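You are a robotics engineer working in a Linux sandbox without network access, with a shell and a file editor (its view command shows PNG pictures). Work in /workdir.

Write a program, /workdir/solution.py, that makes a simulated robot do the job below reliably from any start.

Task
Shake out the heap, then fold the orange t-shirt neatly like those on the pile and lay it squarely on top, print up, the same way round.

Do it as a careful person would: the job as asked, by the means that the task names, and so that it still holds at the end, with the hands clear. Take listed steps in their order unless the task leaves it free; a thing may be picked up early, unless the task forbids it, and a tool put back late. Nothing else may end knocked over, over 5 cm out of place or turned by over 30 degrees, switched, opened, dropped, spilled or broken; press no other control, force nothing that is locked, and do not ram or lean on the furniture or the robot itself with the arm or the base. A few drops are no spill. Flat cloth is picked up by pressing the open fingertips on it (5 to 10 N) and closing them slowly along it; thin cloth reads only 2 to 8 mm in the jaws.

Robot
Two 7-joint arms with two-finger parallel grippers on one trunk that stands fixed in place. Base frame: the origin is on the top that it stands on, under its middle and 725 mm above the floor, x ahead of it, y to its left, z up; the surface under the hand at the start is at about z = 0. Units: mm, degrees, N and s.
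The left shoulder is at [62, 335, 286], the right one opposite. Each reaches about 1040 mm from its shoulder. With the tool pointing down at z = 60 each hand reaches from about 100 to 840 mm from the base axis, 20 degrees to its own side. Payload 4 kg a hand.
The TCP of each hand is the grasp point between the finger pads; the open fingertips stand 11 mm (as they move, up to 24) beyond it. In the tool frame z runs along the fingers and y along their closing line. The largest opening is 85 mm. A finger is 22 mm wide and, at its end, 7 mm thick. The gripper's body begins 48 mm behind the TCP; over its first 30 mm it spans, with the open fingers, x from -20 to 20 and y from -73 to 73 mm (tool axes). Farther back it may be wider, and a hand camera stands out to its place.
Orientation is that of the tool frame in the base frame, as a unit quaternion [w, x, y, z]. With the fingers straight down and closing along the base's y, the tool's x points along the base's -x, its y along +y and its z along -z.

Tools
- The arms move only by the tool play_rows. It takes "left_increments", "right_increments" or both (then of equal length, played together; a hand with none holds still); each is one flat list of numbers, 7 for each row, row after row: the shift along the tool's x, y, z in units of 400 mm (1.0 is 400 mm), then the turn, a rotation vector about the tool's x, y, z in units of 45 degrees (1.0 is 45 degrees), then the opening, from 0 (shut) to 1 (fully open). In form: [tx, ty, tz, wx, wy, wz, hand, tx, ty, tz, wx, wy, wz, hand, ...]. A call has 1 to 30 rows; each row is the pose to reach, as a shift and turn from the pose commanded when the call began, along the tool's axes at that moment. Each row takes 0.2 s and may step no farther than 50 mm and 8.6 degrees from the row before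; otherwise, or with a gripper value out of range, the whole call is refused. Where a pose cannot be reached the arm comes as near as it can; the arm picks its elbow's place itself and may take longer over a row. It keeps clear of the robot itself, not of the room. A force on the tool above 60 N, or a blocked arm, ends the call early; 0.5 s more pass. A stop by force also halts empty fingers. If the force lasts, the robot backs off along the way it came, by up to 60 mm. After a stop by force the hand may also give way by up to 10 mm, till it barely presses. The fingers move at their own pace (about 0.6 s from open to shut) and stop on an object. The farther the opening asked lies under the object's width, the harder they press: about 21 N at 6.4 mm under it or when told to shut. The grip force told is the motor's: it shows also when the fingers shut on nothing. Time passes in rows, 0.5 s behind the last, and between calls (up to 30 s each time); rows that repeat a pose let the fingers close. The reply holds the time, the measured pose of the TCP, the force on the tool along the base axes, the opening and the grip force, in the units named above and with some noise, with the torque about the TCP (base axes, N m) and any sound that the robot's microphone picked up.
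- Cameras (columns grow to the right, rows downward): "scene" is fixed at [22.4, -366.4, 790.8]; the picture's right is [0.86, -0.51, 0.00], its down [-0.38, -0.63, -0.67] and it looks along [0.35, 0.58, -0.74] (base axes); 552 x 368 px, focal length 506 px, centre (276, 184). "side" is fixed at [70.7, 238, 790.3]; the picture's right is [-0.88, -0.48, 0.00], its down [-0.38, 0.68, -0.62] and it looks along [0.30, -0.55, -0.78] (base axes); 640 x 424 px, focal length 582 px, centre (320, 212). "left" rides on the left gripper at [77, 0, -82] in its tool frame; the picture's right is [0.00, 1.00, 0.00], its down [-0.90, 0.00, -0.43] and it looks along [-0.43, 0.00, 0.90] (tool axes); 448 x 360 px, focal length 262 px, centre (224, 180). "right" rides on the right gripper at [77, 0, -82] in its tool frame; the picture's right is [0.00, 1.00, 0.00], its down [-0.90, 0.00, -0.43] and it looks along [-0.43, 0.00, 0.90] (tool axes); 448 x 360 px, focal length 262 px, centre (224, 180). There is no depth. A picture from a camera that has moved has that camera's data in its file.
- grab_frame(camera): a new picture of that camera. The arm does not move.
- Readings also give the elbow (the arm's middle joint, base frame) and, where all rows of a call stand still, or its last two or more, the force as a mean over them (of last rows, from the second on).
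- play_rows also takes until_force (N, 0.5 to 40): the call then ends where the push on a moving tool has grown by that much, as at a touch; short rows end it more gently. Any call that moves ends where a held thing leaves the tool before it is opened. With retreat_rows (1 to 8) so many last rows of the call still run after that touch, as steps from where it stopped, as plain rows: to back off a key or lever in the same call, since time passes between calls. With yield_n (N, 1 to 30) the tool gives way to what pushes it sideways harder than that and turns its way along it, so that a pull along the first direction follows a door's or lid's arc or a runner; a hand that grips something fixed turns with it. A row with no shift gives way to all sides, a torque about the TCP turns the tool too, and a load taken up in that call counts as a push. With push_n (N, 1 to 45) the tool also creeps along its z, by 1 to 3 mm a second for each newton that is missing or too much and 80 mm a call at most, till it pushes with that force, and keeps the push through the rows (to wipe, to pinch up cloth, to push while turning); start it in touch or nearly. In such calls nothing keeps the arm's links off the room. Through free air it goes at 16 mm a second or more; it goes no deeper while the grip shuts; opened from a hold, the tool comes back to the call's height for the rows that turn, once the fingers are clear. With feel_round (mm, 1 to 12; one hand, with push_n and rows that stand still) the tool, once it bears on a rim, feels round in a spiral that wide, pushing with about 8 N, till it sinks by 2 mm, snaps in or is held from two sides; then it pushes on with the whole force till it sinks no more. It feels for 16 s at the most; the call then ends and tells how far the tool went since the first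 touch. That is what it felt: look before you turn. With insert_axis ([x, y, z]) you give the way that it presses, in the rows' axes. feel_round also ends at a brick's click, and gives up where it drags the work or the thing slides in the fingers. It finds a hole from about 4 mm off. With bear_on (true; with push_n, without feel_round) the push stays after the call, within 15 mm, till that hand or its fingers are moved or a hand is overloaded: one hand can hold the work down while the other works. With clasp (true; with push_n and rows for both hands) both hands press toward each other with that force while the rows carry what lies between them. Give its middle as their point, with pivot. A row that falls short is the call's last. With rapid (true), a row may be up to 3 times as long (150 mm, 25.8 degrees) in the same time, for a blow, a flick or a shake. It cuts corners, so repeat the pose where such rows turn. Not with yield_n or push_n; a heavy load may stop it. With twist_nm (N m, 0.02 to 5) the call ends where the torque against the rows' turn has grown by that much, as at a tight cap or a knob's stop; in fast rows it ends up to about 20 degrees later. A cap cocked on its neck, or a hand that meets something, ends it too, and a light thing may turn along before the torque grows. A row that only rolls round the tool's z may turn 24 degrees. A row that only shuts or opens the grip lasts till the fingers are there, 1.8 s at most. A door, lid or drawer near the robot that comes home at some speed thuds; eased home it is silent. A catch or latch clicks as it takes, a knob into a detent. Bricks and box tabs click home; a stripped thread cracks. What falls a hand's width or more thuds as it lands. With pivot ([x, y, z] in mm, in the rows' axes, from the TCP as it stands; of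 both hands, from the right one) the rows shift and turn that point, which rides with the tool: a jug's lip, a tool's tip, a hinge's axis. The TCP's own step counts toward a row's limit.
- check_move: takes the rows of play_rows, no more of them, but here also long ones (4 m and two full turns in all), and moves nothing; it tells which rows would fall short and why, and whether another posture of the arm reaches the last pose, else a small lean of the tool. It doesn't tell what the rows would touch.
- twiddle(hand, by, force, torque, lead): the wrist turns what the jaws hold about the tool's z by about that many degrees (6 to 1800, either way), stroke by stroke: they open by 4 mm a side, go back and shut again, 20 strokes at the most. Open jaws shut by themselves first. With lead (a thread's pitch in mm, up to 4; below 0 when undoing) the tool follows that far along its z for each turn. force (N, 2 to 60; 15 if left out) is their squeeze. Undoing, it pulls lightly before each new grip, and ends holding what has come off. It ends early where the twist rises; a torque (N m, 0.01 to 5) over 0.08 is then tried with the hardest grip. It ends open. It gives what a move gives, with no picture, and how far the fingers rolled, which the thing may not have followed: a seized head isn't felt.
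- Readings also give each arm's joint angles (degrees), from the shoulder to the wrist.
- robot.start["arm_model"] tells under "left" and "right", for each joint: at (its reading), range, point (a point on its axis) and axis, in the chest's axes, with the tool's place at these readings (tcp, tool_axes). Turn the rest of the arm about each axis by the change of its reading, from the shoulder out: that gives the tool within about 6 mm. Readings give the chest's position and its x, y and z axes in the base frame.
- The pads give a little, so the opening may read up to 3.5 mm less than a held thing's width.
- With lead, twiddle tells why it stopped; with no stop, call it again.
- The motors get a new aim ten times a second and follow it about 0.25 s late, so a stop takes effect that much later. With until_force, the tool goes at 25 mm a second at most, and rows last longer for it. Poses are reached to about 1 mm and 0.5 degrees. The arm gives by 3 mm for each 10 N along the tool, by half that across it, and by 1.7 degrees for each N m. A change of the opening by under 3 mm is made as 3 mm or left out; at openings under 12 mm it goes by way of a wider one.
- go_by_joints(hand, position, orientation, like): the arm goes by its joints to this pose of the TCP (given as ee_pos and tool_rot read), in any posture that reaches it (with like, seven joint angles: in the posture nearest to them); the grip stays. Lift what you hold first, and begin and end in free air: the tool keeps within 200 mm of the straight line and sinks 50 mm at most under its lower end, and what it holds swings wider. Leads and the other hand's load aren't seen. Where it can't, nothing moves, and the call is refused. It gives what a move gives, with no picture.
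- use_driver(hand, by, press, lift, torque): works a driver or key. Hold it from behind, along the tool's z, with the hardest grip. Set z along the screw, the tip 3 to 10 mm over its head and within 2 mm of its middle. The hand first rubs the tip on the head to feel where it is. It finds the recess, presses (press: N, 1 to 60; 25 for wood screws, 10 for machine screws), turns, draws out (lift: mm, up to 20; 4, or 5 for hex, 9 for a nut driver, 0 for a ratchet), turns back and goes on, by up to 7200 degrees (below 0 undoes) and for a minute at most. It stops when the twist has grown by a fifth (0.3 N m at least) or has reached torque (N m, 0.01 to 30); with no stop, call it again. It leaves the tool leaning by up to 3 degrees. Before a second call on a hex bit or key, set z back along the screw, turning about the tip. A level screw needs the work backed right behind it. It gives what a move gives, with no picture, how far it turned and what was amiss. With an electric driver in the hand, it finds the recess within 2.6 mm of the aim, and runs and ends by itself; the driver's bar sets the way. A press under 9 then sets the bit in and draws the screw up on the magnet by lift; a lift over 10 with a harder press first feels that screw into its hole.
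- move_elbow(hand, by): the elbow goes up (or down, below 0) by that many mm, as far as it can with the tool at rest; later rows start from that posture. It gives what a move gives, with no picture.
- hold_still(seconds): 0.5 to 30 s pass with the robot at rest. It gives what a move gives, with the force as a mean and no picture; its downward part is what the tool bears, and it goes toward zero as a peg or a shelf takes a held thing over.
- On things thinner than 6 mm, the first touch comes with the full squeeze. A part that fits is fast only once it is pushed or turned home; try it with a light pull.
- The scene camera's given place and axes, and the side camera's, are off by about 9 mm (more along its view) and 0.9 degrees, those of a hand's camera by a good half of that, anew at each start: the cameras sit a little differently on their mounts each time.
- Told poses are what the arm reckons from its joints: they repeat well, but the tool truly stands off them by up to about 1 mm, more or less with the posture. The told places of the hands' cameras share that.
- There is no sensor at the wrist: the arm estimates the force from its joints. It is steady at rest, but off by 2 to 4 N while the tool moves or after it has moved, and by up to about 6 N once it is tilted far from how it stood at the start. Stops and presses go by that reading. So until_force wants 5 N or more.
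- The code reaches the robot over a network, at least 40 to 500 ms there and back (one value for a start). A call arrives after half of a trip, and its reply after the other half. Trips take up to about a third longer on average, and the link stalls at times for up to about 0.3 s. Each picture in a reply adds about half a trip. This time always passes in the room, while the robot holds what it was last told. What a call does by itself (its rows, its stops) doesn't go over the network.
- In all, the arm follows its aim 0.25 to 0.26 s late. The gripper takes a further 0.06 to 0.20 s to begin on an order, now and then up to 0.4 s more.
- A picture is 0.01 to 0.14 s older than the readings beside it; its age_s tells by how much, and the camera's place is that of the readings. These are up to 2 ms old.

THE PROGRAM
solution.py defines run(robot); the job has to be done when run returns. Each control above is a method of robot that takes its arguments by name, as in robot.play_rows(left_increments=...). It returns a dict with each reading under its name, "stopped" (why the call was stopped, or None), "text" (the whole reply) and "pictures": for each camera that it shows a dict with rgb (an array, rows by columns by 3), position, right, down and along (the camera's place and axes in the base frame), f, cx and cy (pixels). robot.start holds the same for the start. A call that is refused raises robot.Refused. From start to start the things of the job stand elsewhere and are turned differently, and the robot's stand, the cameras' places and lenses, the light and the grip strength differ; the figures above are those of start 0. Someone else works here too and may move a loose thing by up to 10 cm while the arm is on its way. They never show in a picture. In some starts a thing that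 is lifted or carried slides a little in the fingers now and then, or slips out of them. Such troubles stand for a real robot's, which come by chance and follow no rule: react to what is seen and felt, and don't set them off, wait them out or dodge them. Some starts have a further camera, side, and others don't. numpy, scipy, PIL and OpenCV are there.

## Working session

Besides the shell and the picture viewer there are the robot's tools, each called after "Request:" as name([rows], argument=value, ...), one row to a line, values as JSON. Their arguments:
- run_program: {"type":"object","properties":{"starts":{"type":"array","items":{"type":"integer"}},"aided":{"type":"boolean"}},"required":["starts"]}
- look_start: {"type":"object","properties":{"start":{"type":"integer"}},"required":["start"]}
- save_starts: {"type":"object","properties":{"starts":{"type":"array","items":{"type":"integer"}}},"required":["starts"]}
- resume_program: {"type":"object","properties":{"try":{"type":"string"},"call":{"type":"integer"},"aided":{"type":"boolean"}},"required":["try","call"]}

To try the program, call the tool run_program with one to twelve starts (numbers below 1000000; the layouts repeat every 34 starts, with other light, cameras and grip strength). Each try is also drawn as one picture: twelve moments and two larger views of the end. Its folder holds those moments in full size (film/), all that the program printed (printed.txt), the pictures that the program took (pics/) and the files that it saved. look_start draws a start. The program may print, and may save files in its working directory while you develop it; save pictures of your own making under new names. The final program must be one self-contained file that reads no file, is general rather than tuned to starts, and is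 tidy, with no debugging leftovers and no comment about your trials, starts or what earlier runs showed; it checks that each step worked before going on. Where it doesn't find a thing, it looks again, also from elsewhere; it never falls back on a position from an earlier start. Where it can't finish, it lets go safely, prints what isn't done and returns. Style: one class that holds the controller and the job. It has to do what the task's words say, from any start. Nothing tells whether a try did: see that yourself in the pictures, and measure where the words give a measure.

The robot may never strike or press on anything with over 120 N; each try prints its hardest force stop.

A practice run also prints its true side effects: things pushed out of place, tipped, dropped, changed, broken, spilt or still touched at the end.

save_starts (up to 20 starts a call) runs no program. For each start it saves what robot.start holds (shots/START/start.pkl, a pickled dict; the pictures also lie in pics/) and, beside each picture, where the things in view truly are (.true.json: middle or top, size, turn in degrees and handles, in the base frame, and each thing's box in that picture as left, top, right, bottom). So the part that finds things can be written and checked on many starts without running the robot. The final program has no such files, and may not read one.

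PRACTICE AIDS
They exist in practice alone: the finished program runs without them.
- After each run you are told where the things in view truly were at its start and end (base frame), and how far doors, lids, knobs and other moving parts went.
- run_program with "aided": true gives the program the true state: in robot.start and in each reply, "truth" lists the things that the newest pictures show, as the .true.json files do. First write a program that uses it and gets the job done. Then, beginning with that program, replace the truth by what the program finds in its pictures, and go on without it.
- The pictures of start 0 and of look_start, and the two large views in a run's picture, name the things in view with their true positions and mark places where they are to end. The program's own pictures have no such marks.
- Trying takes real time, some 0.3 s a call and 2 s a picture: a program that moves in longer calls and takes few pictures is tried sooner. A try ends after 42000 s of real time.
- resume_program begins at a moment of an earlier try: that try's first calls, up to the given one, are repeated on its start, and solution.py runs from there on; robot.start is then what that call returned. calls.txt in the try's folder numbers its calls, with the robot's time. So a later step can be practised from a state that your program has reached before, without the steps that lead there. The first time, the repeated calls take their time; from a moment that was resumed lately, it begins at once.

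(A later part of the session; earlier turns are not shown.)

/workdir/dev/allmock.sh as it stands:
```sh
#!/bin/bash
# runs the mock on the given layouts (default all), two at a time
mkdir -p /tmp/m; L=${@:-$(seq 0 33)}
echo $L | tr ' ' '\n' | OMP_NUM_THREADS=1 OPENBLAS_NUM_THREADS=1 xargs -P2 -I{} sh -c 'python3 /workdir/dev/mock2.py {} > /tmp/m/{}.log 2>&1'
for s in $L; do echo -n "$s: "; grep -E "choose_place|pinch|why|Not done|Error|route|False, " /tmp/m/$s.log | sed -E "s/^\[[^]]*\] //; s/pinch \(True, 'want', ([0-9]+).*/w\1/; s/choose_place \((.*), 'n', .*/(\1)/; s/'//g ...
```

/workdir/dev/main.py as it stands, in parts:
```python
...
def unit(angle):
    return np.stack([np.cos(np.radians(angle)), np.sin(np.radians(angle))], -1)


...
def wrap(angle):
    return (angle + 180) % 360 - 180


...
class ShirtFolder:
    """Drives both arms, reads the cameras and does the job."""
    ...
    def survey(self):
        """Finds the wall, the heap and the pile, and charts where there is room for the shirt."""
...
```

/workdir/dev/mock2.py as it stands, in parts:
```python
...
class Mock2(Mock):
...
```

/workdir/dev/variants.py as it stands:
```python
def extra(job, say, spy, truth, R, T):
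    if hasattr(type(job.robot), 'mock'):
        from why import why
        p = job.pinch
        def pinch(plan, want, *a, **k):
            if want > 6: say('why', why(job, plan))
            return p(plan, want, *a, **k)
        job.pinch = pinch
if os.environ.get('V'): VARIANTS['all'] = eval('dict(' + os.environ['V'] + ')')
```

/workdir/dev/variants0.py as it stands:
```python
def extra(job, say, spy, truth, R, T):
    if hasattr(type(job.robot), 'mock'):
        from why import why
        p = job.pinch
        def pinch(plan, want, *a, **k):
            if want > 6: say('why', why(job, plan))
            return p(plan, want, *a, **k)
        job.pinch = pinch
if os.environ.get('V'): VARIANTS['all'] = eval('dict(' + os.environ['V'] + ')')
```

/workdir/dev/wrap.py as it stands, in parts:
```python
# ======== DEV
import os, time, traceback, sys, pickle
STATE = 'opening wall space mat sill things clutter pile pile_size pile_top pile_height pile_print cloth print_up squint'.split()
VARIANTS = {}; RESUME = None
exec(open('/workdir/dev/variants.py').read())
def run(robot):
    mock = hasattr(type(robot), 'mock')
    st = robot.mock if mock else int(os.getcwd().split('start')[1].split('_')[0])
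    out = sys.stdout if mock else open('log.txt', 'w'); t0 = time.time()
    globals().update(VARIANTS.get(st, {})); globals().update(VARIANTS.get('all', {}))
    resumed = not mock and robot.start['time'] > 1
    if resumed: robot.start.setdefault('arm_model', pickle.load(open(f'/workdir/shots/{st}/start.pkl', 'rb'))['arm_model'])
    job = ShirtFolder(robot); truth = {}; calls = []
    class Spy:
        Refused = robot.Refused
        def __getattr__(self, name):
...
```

```bash
cd /workdir; cat dev/fp.py; cat dev/stages.py; cat dev/fin.py; cat dev/score.py; cat runs/015_start2/log.txt | cut -c1-200
```

```text
# folding place alone, in the mock: fp.py layouts (env V); draws /tmp/m/fp<st>.png
import sys,os,time; sys.path.insert(0,'/workdir/dev')
from mock2 import *
import main as M, sp
if os.environ.get('V'): vars(M).update(eval('dict('+os.environ['V']+')'))
for st in map(int,sys.argv[1:]):
    j=M.ShirtFolder(Mock2(st)); j.survey(); t=time.time()
    f=j.folding_place() if hasattr(j,'folding_place') else j.choose_place(j.pile[1]+np.arange(90,271,15),j.laying_outline(),j.folding_costs); o=j.laying_outline()
    print(st,'wall',round(j.wall[0]@M.unit(j.wall[1])),'pile',j.pile[0].round(),round(j.pile[1]),'mid',M.world(f,o.mean(0)).round(),round(f[1]),'room',round(M.lookup(j.space,M.world(f,o)).min()),[round(c) for c in j.folding_costs(f)],round(time.time()-t),'s',flush=True)
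    cv2.imwrite(f'/tmp/m/fp{st}.png',sp.chart(vars(j),[(M.world(f,o),(0,100,255))],None,str(st)))
# stages.py out batch starts... : one row per start, a tile for every look at the shirt (turned to the shirt's frame where known)
import sys,re,glob,os,json,cv2,numpy as np
sys.path.insert(0,'/workdir/dev')
from mos import load,ortho
out,batch=sys.argv[1:3]; rows=[]; RES=float(os.environ.get('RES',2.6)); SKIP=int(os.environ.get('SKIP',1))
for st in sys.argv[3:]:
    d=f'/workdir/runs/{batch}_start{st}'; log=open(d+'/log.txt').read().split('\n')
    fs=[f for f in sorted(glob.glob(d+'/pics/*_left.png')+glob.glob(d+'/pics/*_right.png')) if not os.path.basename(f).startswith('000')]
    ims=[]
    for l in log:
        m=re.search(r'see_shirt #(\d+).*own(\[\[.*?\]\]) neck(\[.*?\])',l)
        if m:
            k=int(m[1]); c=np.load(f'{d}/cloth{k}.npy'); own=np.array(json.loads(m[2])); neck=np.array(json.loads(m[3]))[:2]
            v=own[1]-own[0]; hd=np.degrees(np.arctan2(v[1],v[0]))
            u=neck-own[:2].mean(0)
            if np.linalg.norm(u)>200: hd=last=np.degrees(np.arctan2(u[1],u[0]))
            elif ims and 'last' in dir(): hd=last
            else: hd=last=0
            im=ortho([load(f) for f in fs[k-2:k]],(c.min(0)+c.max(0))/2,hd,520,520,RES,8); cv2.putText(im,f'{st}#{k}',(3,14),0,.45,(0,255,255),1); ims.append(im)
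    ims=ims[SKIP:]
    m=[re.search(r"study_pile \(\[\[(.*?), (.*?)\], (.*?)\]",l) for l in log]; m=[x for x in m if x]
    if len(m)>1:
        im=ortho([load(fs[-1])],(float(m[-1][1]),float(m[-1][2])),float(m[-1][3]),520,520,RES,65); ims.append(im)
    rows.append(ims)
n=min(max(map(len,rows)),int(os.environ.get('N',9))); z=np.zeros_like(rows[0][0]); R=[]
for r in rows:
    for i in range(0,len(r),n): R.append(np.hstack((r[i:i+n]+[z]*n)[:n]))
cv2.imwrite(out,np.vstack(R)[...,::-1],[cv2.IMWRITE_JPEG_QUALITY,90])
# fin.py out batch starts : the last hand picture of each run, enlarged
import sys,glob,cv2,numpy as np,re,os
sys.path.insert(0,'/workdir/dev')
from mos import load,ortho
ims=[]
for st in sys.argv[3:]:
    d=f'/workdir/runs/{sys.argv[2]}_start{st}'; log=open(d+'/log.txt').read()
    fs=[f for f in sorted(glob.glob(d+'/pics/*_left.png')+glob.glob(d+'/pics/*_right.png'))]
    m=re.findall(r"study_pile \(\[\[(.*?), (.*?)\], (.*?)\]",log)[-1]
    im=ortho([load(fs[-1])],(float(m[0]),float(m[1])),float(m[2]),300,320,float(os.environ.get('RES',0.9)),66); cv2.putText(im,st,(3,14),0,.5,(0,255,255),1); ims.append(im)
n=min(6,len(ims))
while len(ims)%n: ims.append(np.zeros_like(ims[0]))
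cv2.imwrite(sys.argv[1],np.vstack([np.hstack(ims[i:i+n]) for i in range(0,len(ims),n)])[...,::-1],[cv2.IMWRITE_JPEG_QUALITY,90])
# score.py batch [starts]: the end state in the pile's true frame
import sys,glob,pickle,numpy as np,re,os,json
sys.path.insert(0,'/workdir/dev')
from main import local
sts=sys.argv[2:] or [d.split('start')[1] for d in sorted(glob.glob(f'/workdir/runs/{sys.argv[1]}_start*'))]
for st in sts:
    d=f'/workdir/runs/{sys.argv[1]}_start{st}'; calls=pickle.load(open(d+'/calls.pkl','rb')); o=f=None
    for n,k,r in calls:
        for t in r.get('truth') or []:
            if t['name']=='orange t-shirt': o=t
            if t['name'].startswith('folded') and t['centre'][2]>28: f=t
    if o is None: continue
    F=(np.array(f['centre'][:2]),f['yaw']+90); L=lambda p:np.round(np.r_[local(F,np.array(p[:2])),p[2:]]).astype(int).tolist()
    if os.environ.get('RAW'): print(o,f)
    print(st,'corners',[L(c)[:2] for c in o['corners']],'own',[L(c) for c in o['own_corners']],'neck',L(o['neck']),'top',o['top_z'],'size',o.get('size'))
[   0   0.0] 2 None
[  13   3.1] swing ('left', True, 2)
[  47  11.0] swing ('right', True, 1)
[  76  17.6] swing ('left', True, 2)
[  89  20.8] swing ('right', True, 2)
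[ 101  23.0] study_pile ([[348, -418], 49], [187, 227], 58, 'T', ([342.0, -412.0, 37.0], 48.0))
[ 102  23.0] survey ('wall', 492, 45)
[ 140  23.0] choose_place ([201, -29], 161, 'room', 2, [2, 0, 0, 0, 0], 'n', 0)
[ 256  54.8] see_shirt #6 c6 area 30 print False T own[[301, -54], [340, 8], [455, -11], [252, 15]] neck[416, 63, 5] open0.21 top111.0
[ 257  54.8] choose_place ([295, -15], 165, 'room', 52, [0, 0], 'n', 0)
[ 944  70.1] pinch (True, 'want', 0, [(4.8, 28), (4.4, 26)], {'l': ([225, 19], 'l-0p0', 15), 'r': ([483, -3], 'l-0p0', 23)}, 11)
[2054  83.8] shake ([3.6, 4.4], 'span', 417)
[2575  99.5] swing ('right', True, 1)
[2583 101.8] swing ('left', True, 2)
[2614 108.9] calibrate ('left', [-3.3, 0.4])
[2644 117.9] swing ('left', True, 4)
[2656 121.9] swing ('right', True, 5)
[2677 127.7] calibrate ('right', [0.7, -5.9])
[2677 127.7] route (['r', 'l', 'r'], 41)
[2702 135.4] swing ('left', True, 2)
[2710 137.6] swing ('right', True, 0)
[2712 137.6] see_shirt #14 c28 area 96 print False T own[[462, 123], [374, -180], [102, -169], [216, 220]] neck[272, 3, 6] open0.65 top34.0
[2712 137.6] find_hem [[[424, -27], 166], 160]
[2712 137.6] align [[[449, 4], 185], 391]
[2755 149.5] swing ('right', True, 2)
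[2908 155.1] pinch (True, 'want', 0, [(3.2, 26), (2.7, 26)], {'r': ([388, -160], 'l-3p0', 23), 'l': ([454, 107], 'l-3p0', 17)}, 33)
[3621 176.4] swing ('right', True, 1)
[3624 176.4] see_shirt #18 c38 area 148 print False T own[[536, 17], [419, -272], [90, -227], [258, 187]] neck[86, 18, 5] open0.96 top24.0
[3624 176.4] find_hem [[[477, -130], 160], 158]
[3624 176.4] align [[[478, -125], 162], 431]
[3624 176.4] lies_flat True
[3631 176.4] route (['l', 'r', 'l'], 22)
[4236 207.1] nip_deeper (['left'], True, [4.8, 2.0])
[4236 207.1] pinch (True, 'want', 0, [(4.8, 27), (2.0, 29)], {'r': ([406, -274], 'l-3p9', 30), 'l': ([123, -239], 'l-2p35', 32)}, 46)
[4408 211.2] play ['the left upper arm leant on something, up to 53 N', 'stopped in row 12 (left hand): the arm was blocked (upper arm on something outside); the commanded pose is now the measured one
[4493 213.0] play ['the left upper arm leant on something, up to 36 N', 'stopped in row 1 (left hand): the arm was blocked (upper arm on something outside); the commanded pose is now the measured one'
[4540 214.0] play ['the left upper arm leant on something, up to 39 N', 'stopped in row 1 (left hand): the arm was blocked (upper arm on something outside); the commanded pose is now the measured one'
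[4597 215.6] play ['the left upper arm leant on something, up to 30 N', 'stopped in row 3 (left hand): the arm was blocked; the commanded pose is now the measured one']
[4646 219.4] swing ('left', True, 2)
[4664 224.4] swing ('right', True, 3)
[4669 225.2] see_shirt #22 c54 area 108 print False T own[[528, 17], [460, -135], [169, -30], [251, 177]] neck[78, 8, 2] open0.71 top42.0
[4669 225.2] fold_side done
[4704 238.1] swing ('right', True, 0)
[4814 243.8] pinch (True, 'want', 0, [(3.2, 26), (2.4, 26)], {'r': ([500, 23], 'l-3p0', 29), 'l': ([257, 190], 'l-3p7', 23)}, 60)
[5079 254.4] swing ('left', True, 15)
[5084 256.6] swing ('right', True, 4)
[5087 256.6] see_shirt #26 c65 area 75 print False T own[[487, -107], [460, -135], [164, -43], [168, -80]] neck[78, 7, 2] open0.47 top38.0
[5087 256.6] fold_side done
[5087 256.6] align [[[484, -128], 163], 458]
[5087 256.6] corners [[-73, -3], [76, -5]]
[5118 267.1] swing ('left', True, 1)
[5124 268.9] swing ('right', True, 2)
[5270 274.5] pinch (True, 'want', 0, [(2.0, 26), (8.0, 31)], {'r': ([466, -199], 'l-6p0', 17), 'l': ([511, -56], 'l-6p4', 6)}, 71)
[5570 289.1] swing ('right', True, 1)
[5572 289.1] see_shirt #30 c76 area 19 print False T own[[59, 17], [195, 66], [155, -40], [160, -80]] neck[70, 5, 2] open0.25 top56.0
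[5587 294.7] swing ('left', True, 4)
[5593 296.8] swing ('right', True, 1)
[5600 298.4] study_pile ([[347, -392], 49], [187, 226], 60, 'T', ([349.0, -390.0, 37.0], 49.0))
[5611 302.3] swing ('right', True, 5)
[5634 308.6] play ["stopped in row 24 (right hand): the force on the tool changed by as much as was asked; the commanded pose now lies on the row's line, as far along as "]
[5641 310.0] feel_pile (42, 0)
[5641 310.0] corners [[9, 13], [59, 6]]
[5702 328.2] swing ('left', True, 0)
[5708 329.9] swing ('right', True, 0)
[5716 330.9] edge_is_there left NO
[5720 332.8] pinch (False, 'want', 0, None, {'r': ([248, -10], 'l-10p10', 11), 'l': ([269, 35], 'l-10p30', 44)}, 90)
[5740 339.6] swing ('left', True, 3)
[5745 341.2] swing ('right', True, 6)
[5747 341.2] see_shirt #36 c93 area 20 print False T own[[59, 17], [195, 66], [155, -40], [160, -80]] neck[70, 5, 2] open0.25 top56.0
[5771 348.8] swing ('right', True, 3)
[5777 350.3] study_pile ([[347, -390], 48], [189, 228], 58, 'T', ([349.0, -390.0, 37.0], 49.0))
[5777 350.3] corners [[2, 13], [56, 0]]
[5814 361.1] swing ('left', True, 0)
[5818 362.5] swing ('right', True, 0)
[6020 368.8] pinch (True, 'want', 1, [(1.5, 27), (5.3, 39)], {'r': ([249, -17], 'l-10p11', 28), 'l': ([277, 31], 'l-10p28', 43)}, 102)
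[6341 379.7] route (['l', 'l', 'r'], 39)
[6375 392.5] swing ('left', True, 3)
[6376 392.5] end T own[[267, -240], [314, -207], [339, -198], [363, -298]] neck[327, -225, 51] open0.24 top87.0 [[248.0, -425.0, 65.0], [432.0, -291.0, 49.0], [365.0, -177.0, 11.0], [240.0, -264.0, 23
```

```bash
cd /workdir; grep -n "def table" -A14 dev/lib2.py; cat dev/mos.py | head -20; cat > /tmp/w.py <<'E'
import sys,os,time,glob; sys.path.insert(0,'/workdir/dev')
from mock2 import *
import main as M
from mos import load as L
for st in map(int,sys.argv[1:]):
    m=Mock2(st); j=M.ShirtFolder(m); out=[]
    fw=j.find_wall
    def g(p):
        p=list(p); fw(p); out.append((len(p),round(float(j.wall[0]@M.unit(j.wall[1]))),round(float(j.wall[1]),1)))
    j.find_wall=g; j.survey()
    real=[]
    for d in glob.glob(f'/workdir/runs/01[235]_start{st}')[:1]:
        fs=sorted(glob.glob(d+'/pics/*_left.png')+glob.glob(d+'/pics/*_right.png'))
        for n in (2,4,8,12):
            fw([L(f) for f in fs[:n]]); real.append(round(float(j.wall[0]@M.unit(j.wall[1]))))
    print(st,'mock truth',round(m.wd),m.a,out,'real',real,flush=True)
E
OMP_NUM_THREADS=1 timeout 500 python3 /tmp/w.py 2 8 13 & OMP_NUM_THREADS=1 timeout 500 python3 /tmp/w.py 25 28 11; wait
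```

```text
119:def table(st):
120-    st%=34; a=0 if st in (1,3,5,7,13,15,21,22,23) else 45
121-    n=unit(a); t=unit(a+90); d=np.array(DUST[st])
122-    return a,n,t,d@n+285,d@t-188
123-def startno(robot):
124-    return robot.mock if hasattr(type(robot),'mock') else int(os.getcwd().split('start')[1].split('_')[0])
# mos.py out cols cx cy heading W H res z  run:idx ...   (idx-th left/right pair of a run) ; up = heading
import sys,json,glob,cv2,numpy as np,os
def load(f):
    p=json.load(open(f.replace('.png','.json'))); p['rgb']=cv2.imread(f)[...,::-1].copy()
    d=os.path.dirname(os.path.dirname(f))
    if os.path.exists(d+'/squints.pkl'):
        import pickle; S=pickle.load(open(d+'/squints.pkl','rb')); fs=[g for g in sorted(glob.glob(d+'/pics/*_left.png')+glob.glob(d+'/pics/*_right.png')) if not os.path.basename(g).startswith('000')]
        if f in fs and fs.index(f)<len(S): p['cx']+=S[fs.index(f)][0]; p['cy']+=S[fs.index(f)][1]
    return p
def ortho(ps,c,heading,W,H,res,z):
    e=np.array([np.cos(np.radians(heading)),np.sin(np.radians(heading))]); r=np.array([e[1],-e[0]])
    Y,X=np.meshgrid(np.arange(H/2,-H/2,-res),np.arange(-W/2,W/2,res),indexing='ij')
    Q=np.dstack([c[0]+X*r[0]+Y*e[0],c[1]+X*r[1]+Y*e[1],np.full(X.shape,z)]); out=np.zeros(X.shape+(3,),np.uint8); best=np.full(X.shape,-1e9)
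    for p in ps:
        P=Q-p['position']; w=P@p['along']; u=P@p['right']/w*p['f']+p['cx']-.5; v=P@p['down']/w*p['f']+p['cy']-.5
        im=cv2.remap(p['rgb'],u.astype('f4'),v.astype('f4'),cv2.INTER_CUBIC); h,wd=p['rgb'].shape[:2]
        ok=(w>0)&(u>0)&(u<wd-1)&(v>0)&(v<h-1); sc=np.where(ok,-np.linalg.norm(P[...,:2],axis=-1)-1000*((v>205)&(wd<500)),-1e9)
        m=sc>best; out[m]=im[m]; best[m]=sc[m]
    for y in range(-int(H/2)//50*50,int(H/2)+1,50):
        for x in range(-int(W/2)//50*50,int(W/2)+1,50): cv2.circle(out,(int((x+W/2)/res),int((H/2-y)/res)),2 if x==0 and y==0 else 1,(0,0,255),-1)
2 mock truth 500 45 [(2, 490, 45.3), (6, 509, 44.6)] real [490, 492, 493, 494]
25 mock truth 500 45 [(2, 494, 44.4), (6, 506, 45.1)] real [494, 495, 495, 499]
8 mock truth 450 45 [(2, 445, 44.4), (6, 458, 45.0)] real [445, 442, 445, 445]
28 mock truth 549 45 [(2, 550, 44.6), (6, 556, 44.1)] real [550, 548, 547, 547]
13 mock truth 750 0 [(2, 739, -1.0), (6, 742, -1.5)] real [739, 739, 741, 741]
11 mock truth 549 45 [(2, 546, 45.2), (6, 557, 44.3)] real [546, 547, 545, 546]
```

```bash
cd /workdir; timeout 570 dev/allmock.sh 8 13 3 25
```

```text
8: ([243,-66],165,room,10,[0,2,2,0,0]) ([370,-60],225,room,50,[0,2]) w0 w0 R[r,l,r],22 w0 w0 R[r,l,l],24 w0 w0 [  75 302.7]
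13: ([400,-45],629,room,115,[0,2,0,1,0]) ([400,-45],135,room,108,[0,2]) w0 w0 w1 w0 w0 w0 [  26 303.4]
3: ([330,-49],596,room,66,[20,1,0,0,0]) ([400,-45],180,room,125,[0,0]) w0 w0 w0 w0 R[l,r,l],21 w0 w0 [ 120 287.3]
25: ([249,-6],167,room,17,[0,0,1,0,0]) ([385,-30],225,room,54,[0,0]) w0 w0 w0 w0 w0 R[r,l,r],25 R[l,r,l],23 w0 R[l,r,l],48 [  49 283.5]
```

```bash
cd /workdir; python3 - <<'E'
s=open('dev/wrap.py').read()
s=s.replace("exec(open('/workdir/dev/variants.py').read())\n","")
s=s.replace("st = robot.mock if mock else int(os.getcwd().split('start')[1].split('_')[0])","st = robot.mock if mock else int((re.findall(r'start(\\d+)', os.getcwd()) or [0])[0])")
s=s.replace("import os, time,","import re, os, time,")
open('dev/wrap.py','w').write(s)
open('dev/build.sh','w').write("#!/bin/bash\ncd /workdir; cat dev/main.py dev/wrap.py dev/variants.py > solution.py\n")
E
chmod +x dev/build.sh; cp dev/variants0.py dev/variants.py; echo "VARIANTS.update({141: dict(HEM_WIDTH=0.95, SHOULDER_WIDTH=0.93), 158: dict(HEM_WIDTH=0.9, SHOULDER_WIDTH=0.94)})" >> dev/variants.py; dev/build.sh; cp dev/main.py dev/main_016.py; timeout 300 dev/allmock.sh 13 | cut -c1-200
```

```text
13: ([400,-45],629,room,115,[0,2,0,1,0]) ([400,-45],135,room,108,[0,2]) w0 w0 w1 w0 w0 w0 [  23 303.4]
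```

Request:
run_program(starts=[136,137,138,139,141,143,151,157,158,159,161,168])

```text
start 136: the program ran to its end; ended at 350 s after 154 calls; force stops 0; side effects: none; picture: runs/016_start136/film.png
truly, at the start (base frame, mm): orange t-shirt middle [312.0, 15.0, 32.0], its own corners (two of the hem, then the upper outer ends) [[269.0, -52.0, 1.0], [306.0, 12.0, 1.0], [421.0, -4.0, 1.0], [218.0, 16.0, 1.0]], the middle of its top edge [380.0, 69.0, 5.0], 21% lying open; checked duster middle [525.0, -221.0, 21.0], its own corners [[520.0, -249.0, 1.0], [482.0, -140.0, 1.0], [514.0, -173.0, 44.0], [542.0, -359.0, 1.0]], 21% lying open; folded orange t-shirt middle [345.0, -415.0, 37.0], turned -29.0 degrees; folded orange t-shirt middle [342.0, -407.0, 16.0], turned -31.0 degrees; shirt board middle [344.0, -408.0, 3.0], turned -30.0 degrees
truly, at the end (base frame, mm): orange t-shirt middle [331.0, -424.0, 61.0], its own corners (two of the hem, then the upper outer ends) [[298.0, -310.0, 51.0], [414.0, -383.0, 55.0], [353.0, -364.0, 71.0], [386.0, -419.0, 66.0]], the middle of its top edge [378.0, -318.0, 49.0], 29% lying open; folded orange t-shirt middle [345.0, -415.0, 37.0], turned -29.0 degrees; shirt board middle [344.0, -408.0, 3.0], turned -30.0 degrees; checked duster middle [524.0, -222.0, 20.0], its own corners [[520.0, -249.0, 1.0], [486.0, -140.0, 1.0], [516.0, -183.0, 42.0], [542.0, -359.0, 1.0]], 21% lying open

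start 137: the program ran to its end; ended at 380 s after 146 calls; force stops 0; side effects: none; picture: runs/016_start137/film.png
truly, at the start (base frame, mm): orange t-shirt middle [447.0, -297.0, 32.0], its own corners (two of the hem, then the upper outer ends) [[368.0, -305.0, 1.0], [440.0, -294.0, 1.0], [500.0, -394.0, 1.0], [389.0, -223.0, 1.0]], the middle of its top edge [531.0, -317.0, 5.0], 21% lying open; checked duster middle [415.0, -577.0, 21.0], its own corners [[392.0, -593.0, 1.0], [442.0, -490.0, 1.0], [441.0, -536.0, 44.0], [330.0, -687.0, 1.0]], 21% lying open; folded orange t-shirt middle [151.0, -534.0, 37.0], turned -94.0 degrees; folded orange t-shirt middle [157.0, -528.0, 16.0], turned -96.0 degrees; shirt board middle [157.0, -530.0, 3.0], turned -95.0 degrees
truly, at the end (base frame, mm): orange t-shirt middle [150.0, -528.0, 65.0], its own corners (two of the hem, then the upper outer ends) [[240.0, -498.0, 53.0], [219.0, -571.0, 54.0], [174.0, -545.0, 84.0], [278.0, -466.0, 25.0]], the middle of its top edge [249.0, -516.0, 54.0], 25% lying open; folded orange t-shirt middle [151.0, -534.0, 37.0], turned -94.0 degrees; folded orange t-shirt middle [157.0, -528.0, 16.0], turned -96.0 degrees; shirt board middle [157.0, -529.0, 3.0], turned -95.0 degrees; checked duster middle [415.0, -577.0, 21.0], its own corners [[392.0, -593.0, 1.0], [442.0, -490.0, 1.0], [440.0, -539.0, 43.0], [330.0, -687.0, 1.0]], 21% lying open
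Not done: the shirt isn't neatly on the pile, because the shirt doesn't lie squarely on the pile

start 138: the program ran to its end; ended at 165 s after 55 calls; force stops 0; side effects: none; picture: runs/016_start138/film.png
truly, at the start (base frame, mm): orange t-shirt middle [347.0, 11.0, 32.0], its own corners (two of the hem, then the upper outer ends) [[301.0, -54.0, 1.0], [340.0, 8.0, 1.0], [455.0, -11.0, 1.0], [252.0, 15.0, 1.0]], the middle of its top edge [416.0, 63.0, 5.0], 21% lying open; checked duster middle [525.0, -221.0, 21.0], its own corners [[520.0, -249.0, 1.0], [482.0, -140.0, 1.0], [514.0, -173.0, 44.0], [542.0, -359.0, 1.0]], 21% lying open; folded orange t-shirt middle [342.0, -412.0, 37.0], turned -42.0 degrees; folded orange t-shirt middle [341.0, -403.0, 16.0], turned -45.0 degrees; shirt board middle [342.0, -405.0, 3.0], turned -43.0 degrees
truly, at the end (base frame, mm): orange t-shirt middle [282.0, -4.0, 7.0], its own corners (two of the hem, then the upper outer ends) [[276.0, 233.0, 6.0], [511.0, 21.0, 3.0], [383.0, -207.0, 10.0], [111.0, 69.0, 5.0]], the middle of its top edge [318.0, 21.0, 6.0], 62% lying open; checked duster middle [525.0, -221.0, 21.0], its own corners [[520.0, -249.0, 1.0], [482.0, -140.0, 1.0], [514.0, -173.0, 44.0], [542.0, -359.0, 1.0]], 21% lying open; folded orange t-shirt middle [342.0, -412.0, 37.0], turned -42.0 degrees; folded orange t-shirt middle [341.0, -404.0, 16.0], turned -45.0 degrees; shirt board middle [342.0, -405.0, 3.0], turned -43.0 degrees
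Not done: the shirt isn't neatly on the pile, because the arms find no clear way

start 139: the program ran to its end; ended at 37 s after 20 calls; force stops 0; side effects: none; picture: runs/016_start139/film.png
truly, at the start (base frame, mm): orange t-shirt middle [412.0, -300.0, 32.0], its own corners (two of the hem, then the upper outer ends) [[333.0, -293.0, 1.0], [406.0, -296.0, 1.0], [447.0, -405.0, 1.0], [369.0, -216.0, 1.0]], the middle of its top edge [492.0, -335.0, 5.0], 20% lying open; checked duster middle [415.0, -577.0, 21.0], its own corners [[391.0, -593.0, 1.0], [442.0, -490.0, 1.0], [441.0, -536.0, 44.0], [329.0, -687.0, 1.0]], 21% lying open; folded orange t-shirt middle [109.0, -512.0, 37.0], turned -92.0 degrees; folded orange t-shirt middle [115.0, -506.0, 16.0], turned -95.0 degrees; shirt board middle [115.0, -508.0, 3.0], turned -94.0 degrees
truly, at the end (base frame, mm): orange t-shirt middle [412.0, -300.0, 32.0], its own corners (two of the hem, then the upper outer ends) [[333.0, -293.0, 1.0], [406.0, -296.0, 1.0], [447.0, -405.0, 1.0], [369.0, -216.0, 1.0]], the middle of its top edge [492.0, -335.0, 5.0], 20% lying open; folded orange t-shirt middle [109.0, -512.0, 37.0], turned -92.0 degrees; folded orange t-shirt middle [115.0, -506.0, 16.0], turned -95.0 degrees; shirt board middle [115.0, -508.0, 3.0], turned -94.0 degrees; checked duster middle [415.0, -577.0, 21.0], its own corners [[391.0, -593.0, 1.0], [442.0, -490.0, 1.0], [441.0, -536.0, 44.0], [329.0, -687.0, 1.0]], 21% lying open
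Not done: the shirt isn't neatly on the pile, because the pile isn't where it was seen

start 141: the program ran to its end; ended at 371 s after 136 calls; force stops 0; side effects: none; picture: runs/016_start141/film.png
truly, at the start (base frame, mm): orange t-shirt middle [463.0, 46.0, 32.0], its own corners (two of the hem, then the upper outer ends) [[388.0, 71.0, 1.0], [458.0, 52.0, 1.0], [472.0, -64.0, 1.0], [441.0, 138.0, 1.0]], the middle of its top edge [533.0, -6.0, 5.0], 20% lying open; checked duster middle [465.0, -227.0, 21.0], its own corners [[442.0, -243.0, 1.0], [492.0, -140.0, 1.0], [491.0, -186.0, 44.0], [379.0, -337.0, 1.0]], 21% lying open; folded orange t-shirt middle [222.0, -163.0, 37.0], turned -92.0 degrees; folded orange t-shirt middle [228.0, -157.0, 16.0], turned -95.0 degrees; shirt board middle [227.0, -159.0, 3.0], turned -93.0 degrees
truly, at the end (base frame, mm): orange t-shirt middle [209.0, -160.0, 60.0], its own corners (two of the hem, then the upper outer ends) [[291.0, -83.0, 55.0], [251.0, -224.0, 63.0], [253.0, -136.0, 57.0], [281.0, -186.0, 55.0]], the middle of its top edge [335.0, -151.0, 49.0], 32% lying open; folded orange t-shirt middle [221.0, -163.0, 37.0], turned -92.0 degrees; folded orange t-shirt middle [227.0, -157.0, 16.0], turned -95.0 degrees; shirt board middle [227.0, -159.0, 3.0], turned -93.0 degrees; checked duster middle [465.0, -227.0, 21.0], its own corners [[442.0, -243.0, 1.0], [492.0, -140.0, 1.0], [491.0, -186.0, 44.0], [379.0, -337.0, 1.0]], 21% lying open

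start 143: the program ran to its end; ended at 393 s after 137 calls; force stops 0; side effects: none; picture: runs/016_start143/film.png
truly, at the start (base frame, mm): orange t-shirt middle [490.0, 60.0, 32.0], its own corners (two of the hem, then the upper outer ends) [[419.0, 24.0, 1.0], [482.0, 61.0, 1.0], [575.0, -10.0, 1.0], [409.0, 108.0, 1.0]], the middle of its top edge [576.0, 73.0, 5.0], 20% lying open; checked duster middle [465.0, -227.0, 21.0], its own corners [[442.0, -243.0, 1.0], [492.0, -140.0, 1.0], [491.0, -186.0, 44.0], [379.0, -337.0, 1.0]], 21% lying open; folded orange t-shirt middle [219.0, -165.0, 37.0], turned -87.0 degrees; folded orange t-shirt middle [224.0, -158.0, 16.0], turned -90.0 degrees; shirt board middle [224.0, -160.0, 3.0], turned -88.0 degrees
truly, at the end (base frame, mm): orange t-shirt middle [203.0, -173.0, 57.0], its own corners (two of the hem, then the upper outer ends) [[261.0, -75.0, 53.0], [274.0, -284.0, 18.0], [298.0, -182.0, 57.0], [259.0, -175.0, 55.0]], the middle of its top edge [322.0, -149.0, 49.0], 33% lying open; folded orange t-shirt middle [218.0, -165.0, 37.0], turned -87.0 degrees; folded orange t-shirt middle [224.0, -159.0, 16.0], turned -90.0 degrees; shirt board middle [224.0, -160.0, 3.0], turned -88.0 degrees; checked duster middle [462.0, -228.0, 20.0], its own corners [[442.0, -243.0, 1.0], [492.0, -140.0, 1.0], [473.0, -214.0, 47.0], [379.0, -337.0, 1.0]], 22% lying open

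start 151: the program ran to its end; ended at 333 s after 137 calls; force stops 0; side effects: none; picture: runs/016_start151/film.png
truly, at the start (base frame, mm): orange t-shirt middle [433.0, -343.0, 32.0], its own corners (two of the hem, then the upper outer ends) [[357.0, -366.0, 1.0], [425.0, -341.0, 1.0], [504.0, -427.0, 1.0], [361.0, -282.0, 1.0]], the middle of its top edge [519.0, -345.0, 5.0], 20% lying open; checked duster middle [465.0, -627.0, 21.0], its own corners [[441.0, -643.0, 1.0], [492.0, -540.0, 1.0], [491.0, -586.0, 44.0], [379.0, -737.0, 1.0]], 21% lying open; folded orange t-shirt middle [164.0, -629.0, 37.0], turned -71.0 degrees; folded orange t-shirt middle [167.0, -621.0, 16.0], turned -73.0 degrees; shirt board middle [167.0, -623.0, 3.0], turned -72.0 degrees
truly, at the end (base frame, mm): orange t-shirt middle [146.0, -637.0, 60.0], its own corners (two of the hem, then the upper outer ends) [[180.0, -547.0, 57.0], [217.0, -656.0, 65.0], [208.0, -623.0, 69.0], [195.0, -669.0, 56.0]], the middle of its top edge [262.0, -595.0, 49.0], 30% lying open; folded orange t-shirt middle [164.0, -629.0, 37.0], turned -71.0 degrees; folded orange t-shirt middle [167.0, -621.0, 16.0], turned -73.0 degrees; shirt board middle [167.0, -623.0, 3.0], turned -72.0 degrees

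start 157: the program ran to its end; ended at 826 s after 247 calls; force stops 0; side effects: none; picture: runs/016_start157/film.png
truly, at the start (base frame, mm): orange t-shirt middle [281.0, -370.0, 32.0], its own corners (two of the hem, then the upper outer ends) [[205.0, -392.0, 1.0], [273.0, -368.0, 1.0], [351.0, -456.0, 1.0], [210.0, -307.0, 1.0]], the middle of its top edge [368.0, -374.0, 5.0], 21% lying open; checked duster middle [215.0, -627.0, 21.0], its own corners [[191.0, -643.0, 1.0], [242.0, -540.0, 1.0], [241.0, -586.0, 44.0], [129.0, -737.0, 1.0]], 21% lying open
truly, at the end (base frame, mm): orange t-shirt middle [-93.0, -648.0, 64.0], its own corners (two of the hem, then the upper outer ends) [[-29.0, -607.0, 57.0], [-24.0, -682.0, 64.0], [-77.0, -604.0, 77.0], [-29.0, -607.0, 59.0]], the middle of its top edge [17.0, -611.0, 48.0], 26% lying open; folded orange t-shirt middle [-88.0, -649.0, 37.0], turned -74.0 degrees; folded orange t-shirt middle [-84.0, -642.0, 16.0], turned -77.0 degrees; shirt board middle [-84.0, -643.0, 3.0], turned -75.0 degrees; checked duster middle [215.0, -627.0, 21.0], its own corners [[191.0, -643.0, 1.0], [242.0, -540.0, 1.0], [241.0, -586.0, 44.0], [129.0, -737.0, 1.0]], 21% lying open

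start 158: the program ran to its end; ended at 375 s after 139 calls; force stops 0; side effects: none; picture: runs/016_start158/film.png
truly, at the start (base frame, mm): orange t-shirt middle [375.0, -278.0, 32.0], its own corners (two of the hem, then the upper outer ends) [[298.0, -258.0, 1.0], [369.0, -272.0, 1.0], [392.0, -387.0, 1.0], [345.0, -188.0, 1.0]], the middle of its top edge [448.0, -325.0, 5.0], 20% lying open; checked duster middle [415.0, -577.0, 21.0], its own corners [[392.0, -593.0, 1.0], [442.0, -490.0, 1.0], [441.0, -536.0, 44.0], [330.0, -687.0, 1.0]], 21% lying open; folded orange t-shirt middle [164.0, -572.0, 37.0], turned -92.0 degrees; folded orange t-shirt middle [170.0, -566.0, 16.0], turned -94.0 degrees; shirt board middle [169.0, -567.0, 3.0], turned -93.0 degrees
truly, at the end (base frame, mm): orange t-shirt middle [148.0, -566.0, 61.0], its own corners (two of the hem, then the upper outer ends) [[213.0, -512.0, 51.0], [223.0, -638.0, 56.0], [223.0, -553.0, 54.0], [182.0, -614.0, 58.0]], the middle of its top edge [270.0, -555.0, 49.0], 31% lying open; folded orange t-shirt middle [164.0, -572.0, 37.0], turned -92.0 degrees; folded orange t-shirt middle [170.0, -566.0, 16.0], turned -94.0 degrees; shirt board middle [169.0, -567.0, 3.0], turned -93.0 degrees; checked duster middle [414.0, -578.0, 21.0], its own corners [[392.0, -593.0, 1.0], [442.0, -490.0, 1.0], [438.0, -547.0, 43.0], [330.0, -687.0, 1.0]], 22% lying open

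start 159: the program ran to its end; ended at 559 s after 169 calls; force stops 0; side effects: none; picture: runs/016_start159/film.png
truly, at the start (base frame, mm): orange t-shirt middle [182.0, -216.0, 32.0], its own corners (two of the hem, then the upper outer ends) [[106.0, -241.0, 1.0], [174.0, -214.0, 1.0], [255.0, -299.0, 1.0], [109.0, -156.0, 1.0]], the middle of its top edge [268.0, -217.0, 5.0], 20% lying open; checked duster middle [165.0, -527.0, 21.0], its own corners [[142.0, -543.0, 1.0], [192.0, -440.0, 1.0], [191.0, -486.0, 44.0], [80.0, -637.0, 1.0]], 21% lying open
truly, at the end (base frame, mm): orange t-shirt middle [-77.0, -527.0, 63.0], its own corners (two of the hem, then the upper outer ends) [[-29.0, -508.0, 54.0], [4.0, -576.0, 55.0], [-33.0, -487.0, 70.0], [-12.0, -572.0, 59.0]], the middle of its top edge [47.0, -537.0, 44.0], 27% lying open; folded orange t-shirt middle [-75.0, -529.0, 37.0], turned -90.0 degrees; shirt board middle [-70.0, -524.0, 3.0], turned -91.0 degrees; checked duster middle [162.0, -528.0, 19.0], its own corners [[142.0, -543.0, 1.0], [192.0, -440.0, 1.0], [175.0, -494.0, 41.0], [79.0, -637.0, 1.0]], 22% lying open
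Not done: the shirt isn't neatly on the pile, because the shirt doesn't lie squarely on the pile

start 161: the program ran to its end; ended at 47 s after 23 calls; force stops 0; side effects: none; picture: runs/016_start161/film.png
truly, at the start (base frame, mm): orange t-shirt middle [415.0, -12.0, 32.0], its own corners (two of the hem, then the upper outer ends) [[383.0, -85.0, 1.0], [409.0, -17.0, 1.0], [526.0, -13.0, 1.0], [322.0, -26.0, 1.0]], the middle of its top edge [474.0, 52.0, 5.0], 20% lying open; folded orange t-shirt middle [316.0, -458.0, 37.0], turned -23.0 degrees; folded orange t-shirt middle [313.0, -450.0, 16.0], turned -25.0 degrees; checked duster middle [560.0, -256.0, 21.0], its own corners [[555.0, -284.0, 1.0], [518.0, -175.0, 1.0], [550.0, -208.0, 44.0], [577.0, -394.0, 1.0]], 21% lying open; shirt board middle [314.0, -451.0, 3.0], turned -24.0 degrees
truly, at the end (base frame, mm): orange t-shirt middle [415.0, -12.0, 32.0], its own corners (two of the hem, then the upper outer ends) [[383.0, -85.0, 1.0], [409.0, -17.0, 1.0], [526.0, -13.0, 1.0], [322.0, -26.0, 1.0]], the middle of its top edge [474.0, 52.0, 5.0], 20% lying open
Not done: the shirt isn't neatly on the pile, because the heap and the pile aren't both to be seen

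start 168: the program ran to its end; ended at 363 s after 141 calls; force stops 0; side effects: none; picture: runs/016_start168/film.png
truly, at the start (base frame, mm): orange t-shirt middle [263.0, 31.0, 32.0], its own corners (two of the hem, then the upper outer ends) [[229.0, -40.0, 1.0], [257.0, 27.0, 1.0], [374.0, 27.0, 1.0], [170.0, 20.0, 1.0]], the middle of its top edge [324.0, 94.0, 5.0], 21% lying open; checked duster middle [489.0, -186.0, 21.0], its own corners [[484.0, -213.0, 1.0], [447.0, -105.0, 1.0], [479.0, -138.0, 44.0], [506.0, -323.0, 1.0]], 21% lying open; folded orange t-shirt middle [349.0, -381.0, 37.0], turned -41.0 degrees; folded orange t-shirt middle [348.0, -373.0, 16.0], turned -43.0 degrees; shirt board middle [349.0, -374.0, 3.0], turned -42.0 degrees
truly, at the end (base frame, mm): orange t-shirt middle [341.0, -389.0, 60.0], its own corners (two of the hem, then the upper outer ends) [[355.0, -296.0, 61.0], [456.0, -382.0, 57.0], [356.0, -339.0, 68.0], [394.0, -355.0, 57.0]], the middle of its top edge [421.0, -310.0, 49.0], 30% lying open; shirt board middle [349.0, -374.0, 3.0], turned -42.0 degrees; checked duster middle [488.0, -188.0, 20.0], its own corners [[484.0, -213.0, 1.0], [447.0, -105.0, 1.0], [479.0, -151.0, 42.0], [506.0, -323.0, 1.0]], 22% lying open
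```

```bash
cd /workdir; for s in 138 139 161; do echo "== $s"; grep -v "swing" runs/016_start$s/log.txt | cut -c1-220; done
```

```text
== 138
[   0   0.0] 138 None
[  90  30.4] study_pile ([[340, -414], 48], [187, 226], 44, 'T', False)
[ 118  41.0] play ["stopped in row 16 (right hand): the force on the tool changed by as much as was asked; the commanded pose now lies on the row's line, as far along as "]
[ 124  42.3] feel_pile (48, 0)
[ 124  42.3] survey ('wall', 500, 45)
[ 301  42.3] choose_place ([290, -23], 302, 'room', 24, [1, 0, 1, 1, 2], 'n', 0)
[ 388  76.7] see_shirt #8 c16 area 31 print False 
[ 396  76.7] choose_place ([295, 15], 210, 'room', 53, [0, 0], 'n', 0)
[ 442  91.8] edge_is_there left NO
[ 446  93.8] pinch (False, 'want', 0, None, {'l': ([220, 27], 'l14p0', 16), 'r': ([472, -5], 'l-4p0', 15)}, 21)
[ 471 100.9] see_shirt #11 c24 area 29 print False 
[ 474 100.9] choose_place ([325, 45], 225, 'room', 45, [0, 1], 'n', 0)
[ 886 131.9] pinch (True, 'want', 0, [(6.3, 29), (4.5, 28)], {'l': ([227, -1], 'l9p0', 21), 'r': ([472, 7], 'l-6p0', 5)}, 31)
[1461 141.8] play ["stopped in row 10 (right hand): the force on the tool changed by as much as was asked; the commanded pose now lies on the row's line, as far along as "]
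[1593 144.7] shake ([6.0, 3.9], 'span', 415)
[1977 164.5] calibrate ('left', [-2.3, 5.4])
[1978 164.5] end  None
== 139
[   0   0.0] 139 None
[  73  25.8] study_pile ([[111, -510], 358], [187, 220], 37, 'T', False)
[  95  32.9] play ['right hand out of reach, approached as far as the arm can: row 2 (row 2: joint 4 at its end (1 is at the shoulder); short by 27.0 mm and 0.0 degrees)']
[  99  34.3] play ['right hand out of reach, approached as far as the arm can: row 4 (row 4: joint 4, 7 at its end (1 is at the shoulder); short by 4.0 mm and 0.0 degrees']
[ 102  35.3] play ['right hand out of reach, approached as far as the arm can: row 2 (row 2: joint 4, 7 at its end (1 is at the shoulder); short by 4.0 mm and 0.0 degrees']
[ 107  36.3] play ['right hand out of reach, approached as far as the arm can: row 2 (row 2: joint 4, 7 at its end (1 is at the shoulder); short by 4.0 mm and 0.0 degrees']
[ 110  37.2] play ['right hand out of reach, approached as far as the arm can: row 2 (row 2: joint 4, 7 at its end (1 is at the shoulder); short by 4.0 mm and 0.0 degrees']
[ 110  37.2] end  None
== 161
[   0   0.0] 161 None
[ 150  47.0] end  None
```

```bash
cd /workdir; RES=1.0 python3 dev/fin.py /tmp/f.jpg 016 136 137 141 143 151 157 158 159 168; for s in 136 137 141 143 151 157 158 159 168; do echo "== $s"; grep -E "choose_place|False|LOST|NO|play|nip_deeper|route|collar|feel|study|align" runs/016_start$s/log.txt | grep -v "see_shirt\|force on the tool changed" | sed -E 's/^\[[^]]*\] //' | cut -c1-130 | tr '\n' ';'; echo; done
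```

```text
== 136
study_pile ([[348, -423], 62], [186, 227], 45, 'T', False);feel_pile (47, 0);choose_place ([217, -47], 166, 'room', -10, [0, 0, 0, 0, 0], 'n', 0);choose_place ([340, 15], 225, 'room', 52, [2, 0], 'n', 0);edge_is_there left NO;pinch (False, 'want', 0, None, {'l': ([195, 11], 'l15p1', 30), 'r': ([444, 8], 'l-9p1', 10)}, 21);choose_place ([340, 15], 225, 'room', 52, [0, 0], 'n', 0);route (['r', 'l', 'l'], 16);align [[[388, 116], 221.2], 280];align [[[463, -109], 167.9], 430];nip_deeper (['right'], True, [5.2, 3.2]);route (['r', 'l', 'r'], 24);nip_deeper (['left'], True, [2.5, 2.0]);align [[[476, -116], 168.2], 445];study_pile ([[343, -416], 61], [186, 227], 45, 'T', False);route (['l', 'l', 'r'], 50);
== 137
study_pile ([[151, -526], 357], [187, 222], 40, 'T', False);feel_pile (49, 0);choose_place ([308, 10], 476, 'room', 54, [20, 0, 0, 0, 0], 'n', 0);choose_place ([400, -45], 120, 'room', 72, [0, 0], 'n', 0);align [[[428, -195], 99.4], 355];align [[[412, -216], 113.5], 432];nip_deeper (['left'], True, [4.8, 4.4]);align [[[411, -221], 112.1], 436];study_pile ([[150, -532], 356], [188, 226], 39, 'T', False);
== 141
study_pile ([[222, -168], 0], [185, 228], 43, 'T', False);feel_pile (47, 0);choose_place ([366, 283], 108, 'room', 32, [0, 0, 0, 0, 0], 'n', 0);choose_place ([415, 150], 150, 'room', 48, [2, 0], 'n', 0);align [[[541, 109], 160.6], 328];align [[[442, 38], 107.4], 430];align [[[440, 28], 106.7], 440];study_pile ([[221, -165], 0], [185, 230], 43, 'T', False);
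== 143
study_pile ([[213, -164], 4], [187, 229], 48, 'T', False);feel_pile (46, 0);choose_place ([345, 331], 87, 'room', 38, [3, 0, 0, 0, 1], 'n', 0);choose_place ([430, 135], 150, 'room', 45, [0, 0], 'n', 0);align [[[540, 71], 150.9], 306];align [[[332, 73], 87.1], 435];align [[[334, 66], 89.3], 443];study_pile ([[217, -166], 3], [187, 229], 49, 'T', False);route (['r', 'l', 'lr'], 10);
== 151
study_pile ([[168, -625], 20], [189, 228], 44, 'T', False);feel_pile (45, 0);choose_place ([355, -45], 230, 'room', 68, [1, 1, 0, 0, 1], 'n', 0);choose_place ([400, -45], 135, 'room', 102, [0, 1], 'n', 0);align [[[492, -125], 137.9], 292];align [[[517, 153], 230.2], 426];route (['r', 'l', 'l'], 21);align [[[518, 167], 233.3], 441];route (['r', 'l', 'lr'], 17);study_pile ([[163, -628], 20], [189, 229], 42, 'T', False);
== 157
route (['r', 'l', 'lr'], 22);study_pile ([[-92, -649], 17], [186, 229], 45, 'T', False);feel_pile (49, 0);choose_place ([154, -135], 253, 'room', -24, [20, 7, 0, 9, 11], 'n', 0);choose_place ([225, -227], 194, 'room', 20, [1, 5], 'n', 0);edge_is_there left NO;pinch (False, 'want', 0, None, {'l': ([191, -288], 'l8p1', 26), 'r': ([369, -463], 'l-8p1', 28)}, 33);choose_place ([221, -231], 192, 'room', 14, [0, 4], 'n', 0);edge_is_there left NO;pinch (False, 'want', 0, None, {'l': ([194, -289], 'l7p0', 27), 'r': ([368, -465], 'l-4p0', 28)}, 41);choose_place ([224, -218], 195, 'room', 12, [1, 3], 'n', 0);align [[[334, -169], 189.0], 287];route (['r', 'l', 'l', 'r'], 22);align [[[225, 115], 257.7], 427];collar_shows no;choose_place ([231, -67], 270, 'room', 15, [5, 60], 'n', 0);route (['r', 'l', 'l', 'r'], 17);align [[[233, 189], 272.0], 435];choose_place ([253, -19], 268, 'room', 2, [13, 261], 'n', 0);route (['l', 'r', 'r'], 21);align [[[264, 239], 267.9], 432];choose_place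 ([262, -64], 291, 'room', -18, [35, 14], 'n', 0);route (['r', 'l', 'r'], 22);align [[[169, 173], 290.0], 420];align [[[238, 107], 251.9], 420];route (['r', 'l', 'l'], 22);align [[[240, 113], 251.7], 431];route (['l', 'r', 'lr'], 17);nip_deeper (['right'], True, [4.0, 6.5]);route (['l', 'r', 'l'], 22);study_pile ([[-88, -649], 16], [189, 228], 43, 'T', False);
== 158
study_pile ([[161, -573], 358], [187, 228], 43, 'T', False);feel_pile (47, 0);choose_place ([325, -45], 598, 'room', 60, [0, 0, 0, 2, 1], 'n', 0);choose_place ([400, -45], 150, 'room', 70, [2, 0], 'n', 0);align [[[516, -158], 135.6], 356];align [[[461, 176], 236.9], 435];align [[[464, 182], 237.8], 443];route (['l', 'r', 'l'], 19);study_pile ([[163, -571], 358], [187, 229], 42, 'T', False);
== 159
study_pile ([[-71, -531], 360], [188, 220], 48, 'T', False);feel_pile (44, 0);choose_place ([135, -134], 609, 'room', -22, [20, 42, 0, 8, 175], 'n', 0);choose_place ([177, -1], 189, 'room', 12, [3, 32], 'n', 0);edge_is_there right NO;pinch (False, 'want', 1, None, {'l': ([91, -141], 'l-0p0', 35), 'r': ([274, -302], 'l-22p2', 37)}, 28);choose_place ([212, -184], 180, 'room', 10, [18, 26], 'n', 0);play ["right hand out of reach, approached as far as the arm can: row 18 (row 18: the arm would meet the robot's body; short by 10;route (['l', 'r', 'lr'], 40);align [[[331, -185], 172.7], 279];play ['right hand out of reach, approached as far as the arm can: row 8 (row 8: joint 4 at its end (1 is at the shoulder); short b;play ['left hand out of reach, approached as far as the arm can: row 15 (row 15: the arm would meet the other arm; short by 13.0 m;route (['r', 'r', 'l'], 21);align [[[240, 94], 245.9], 403];align [[[238, 100], 246.5], 421];route (['l', 'r', 'l', 'r'], 22);route (['l', 'l', 'r'], 21);study_pile ([[-74, -525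], 360], [185, 220], 48, 'T', False);route (['r', 'l', 'r'], 53);
== 168
study_pile ([[344, -390], 50], [187, 228], 47, 'T', False);feel_pile (46, 0);choose_place ([170, -105], 256, 'room', -8, [0, 0, 0, 2, 6], 'n', 0);choose_place ([220, -15], 180, 'room', 45, [0, 2], 'n', 0);align [[[339, 6], 184.6], 293];align [[[232, 142], 255.9], 434];align [[[241, 148], 252.9], 441];route (['l', 'r', 'r'], 24);study_pile ([[346, -383], 50], [187, 227], 46, 'T', False);
```

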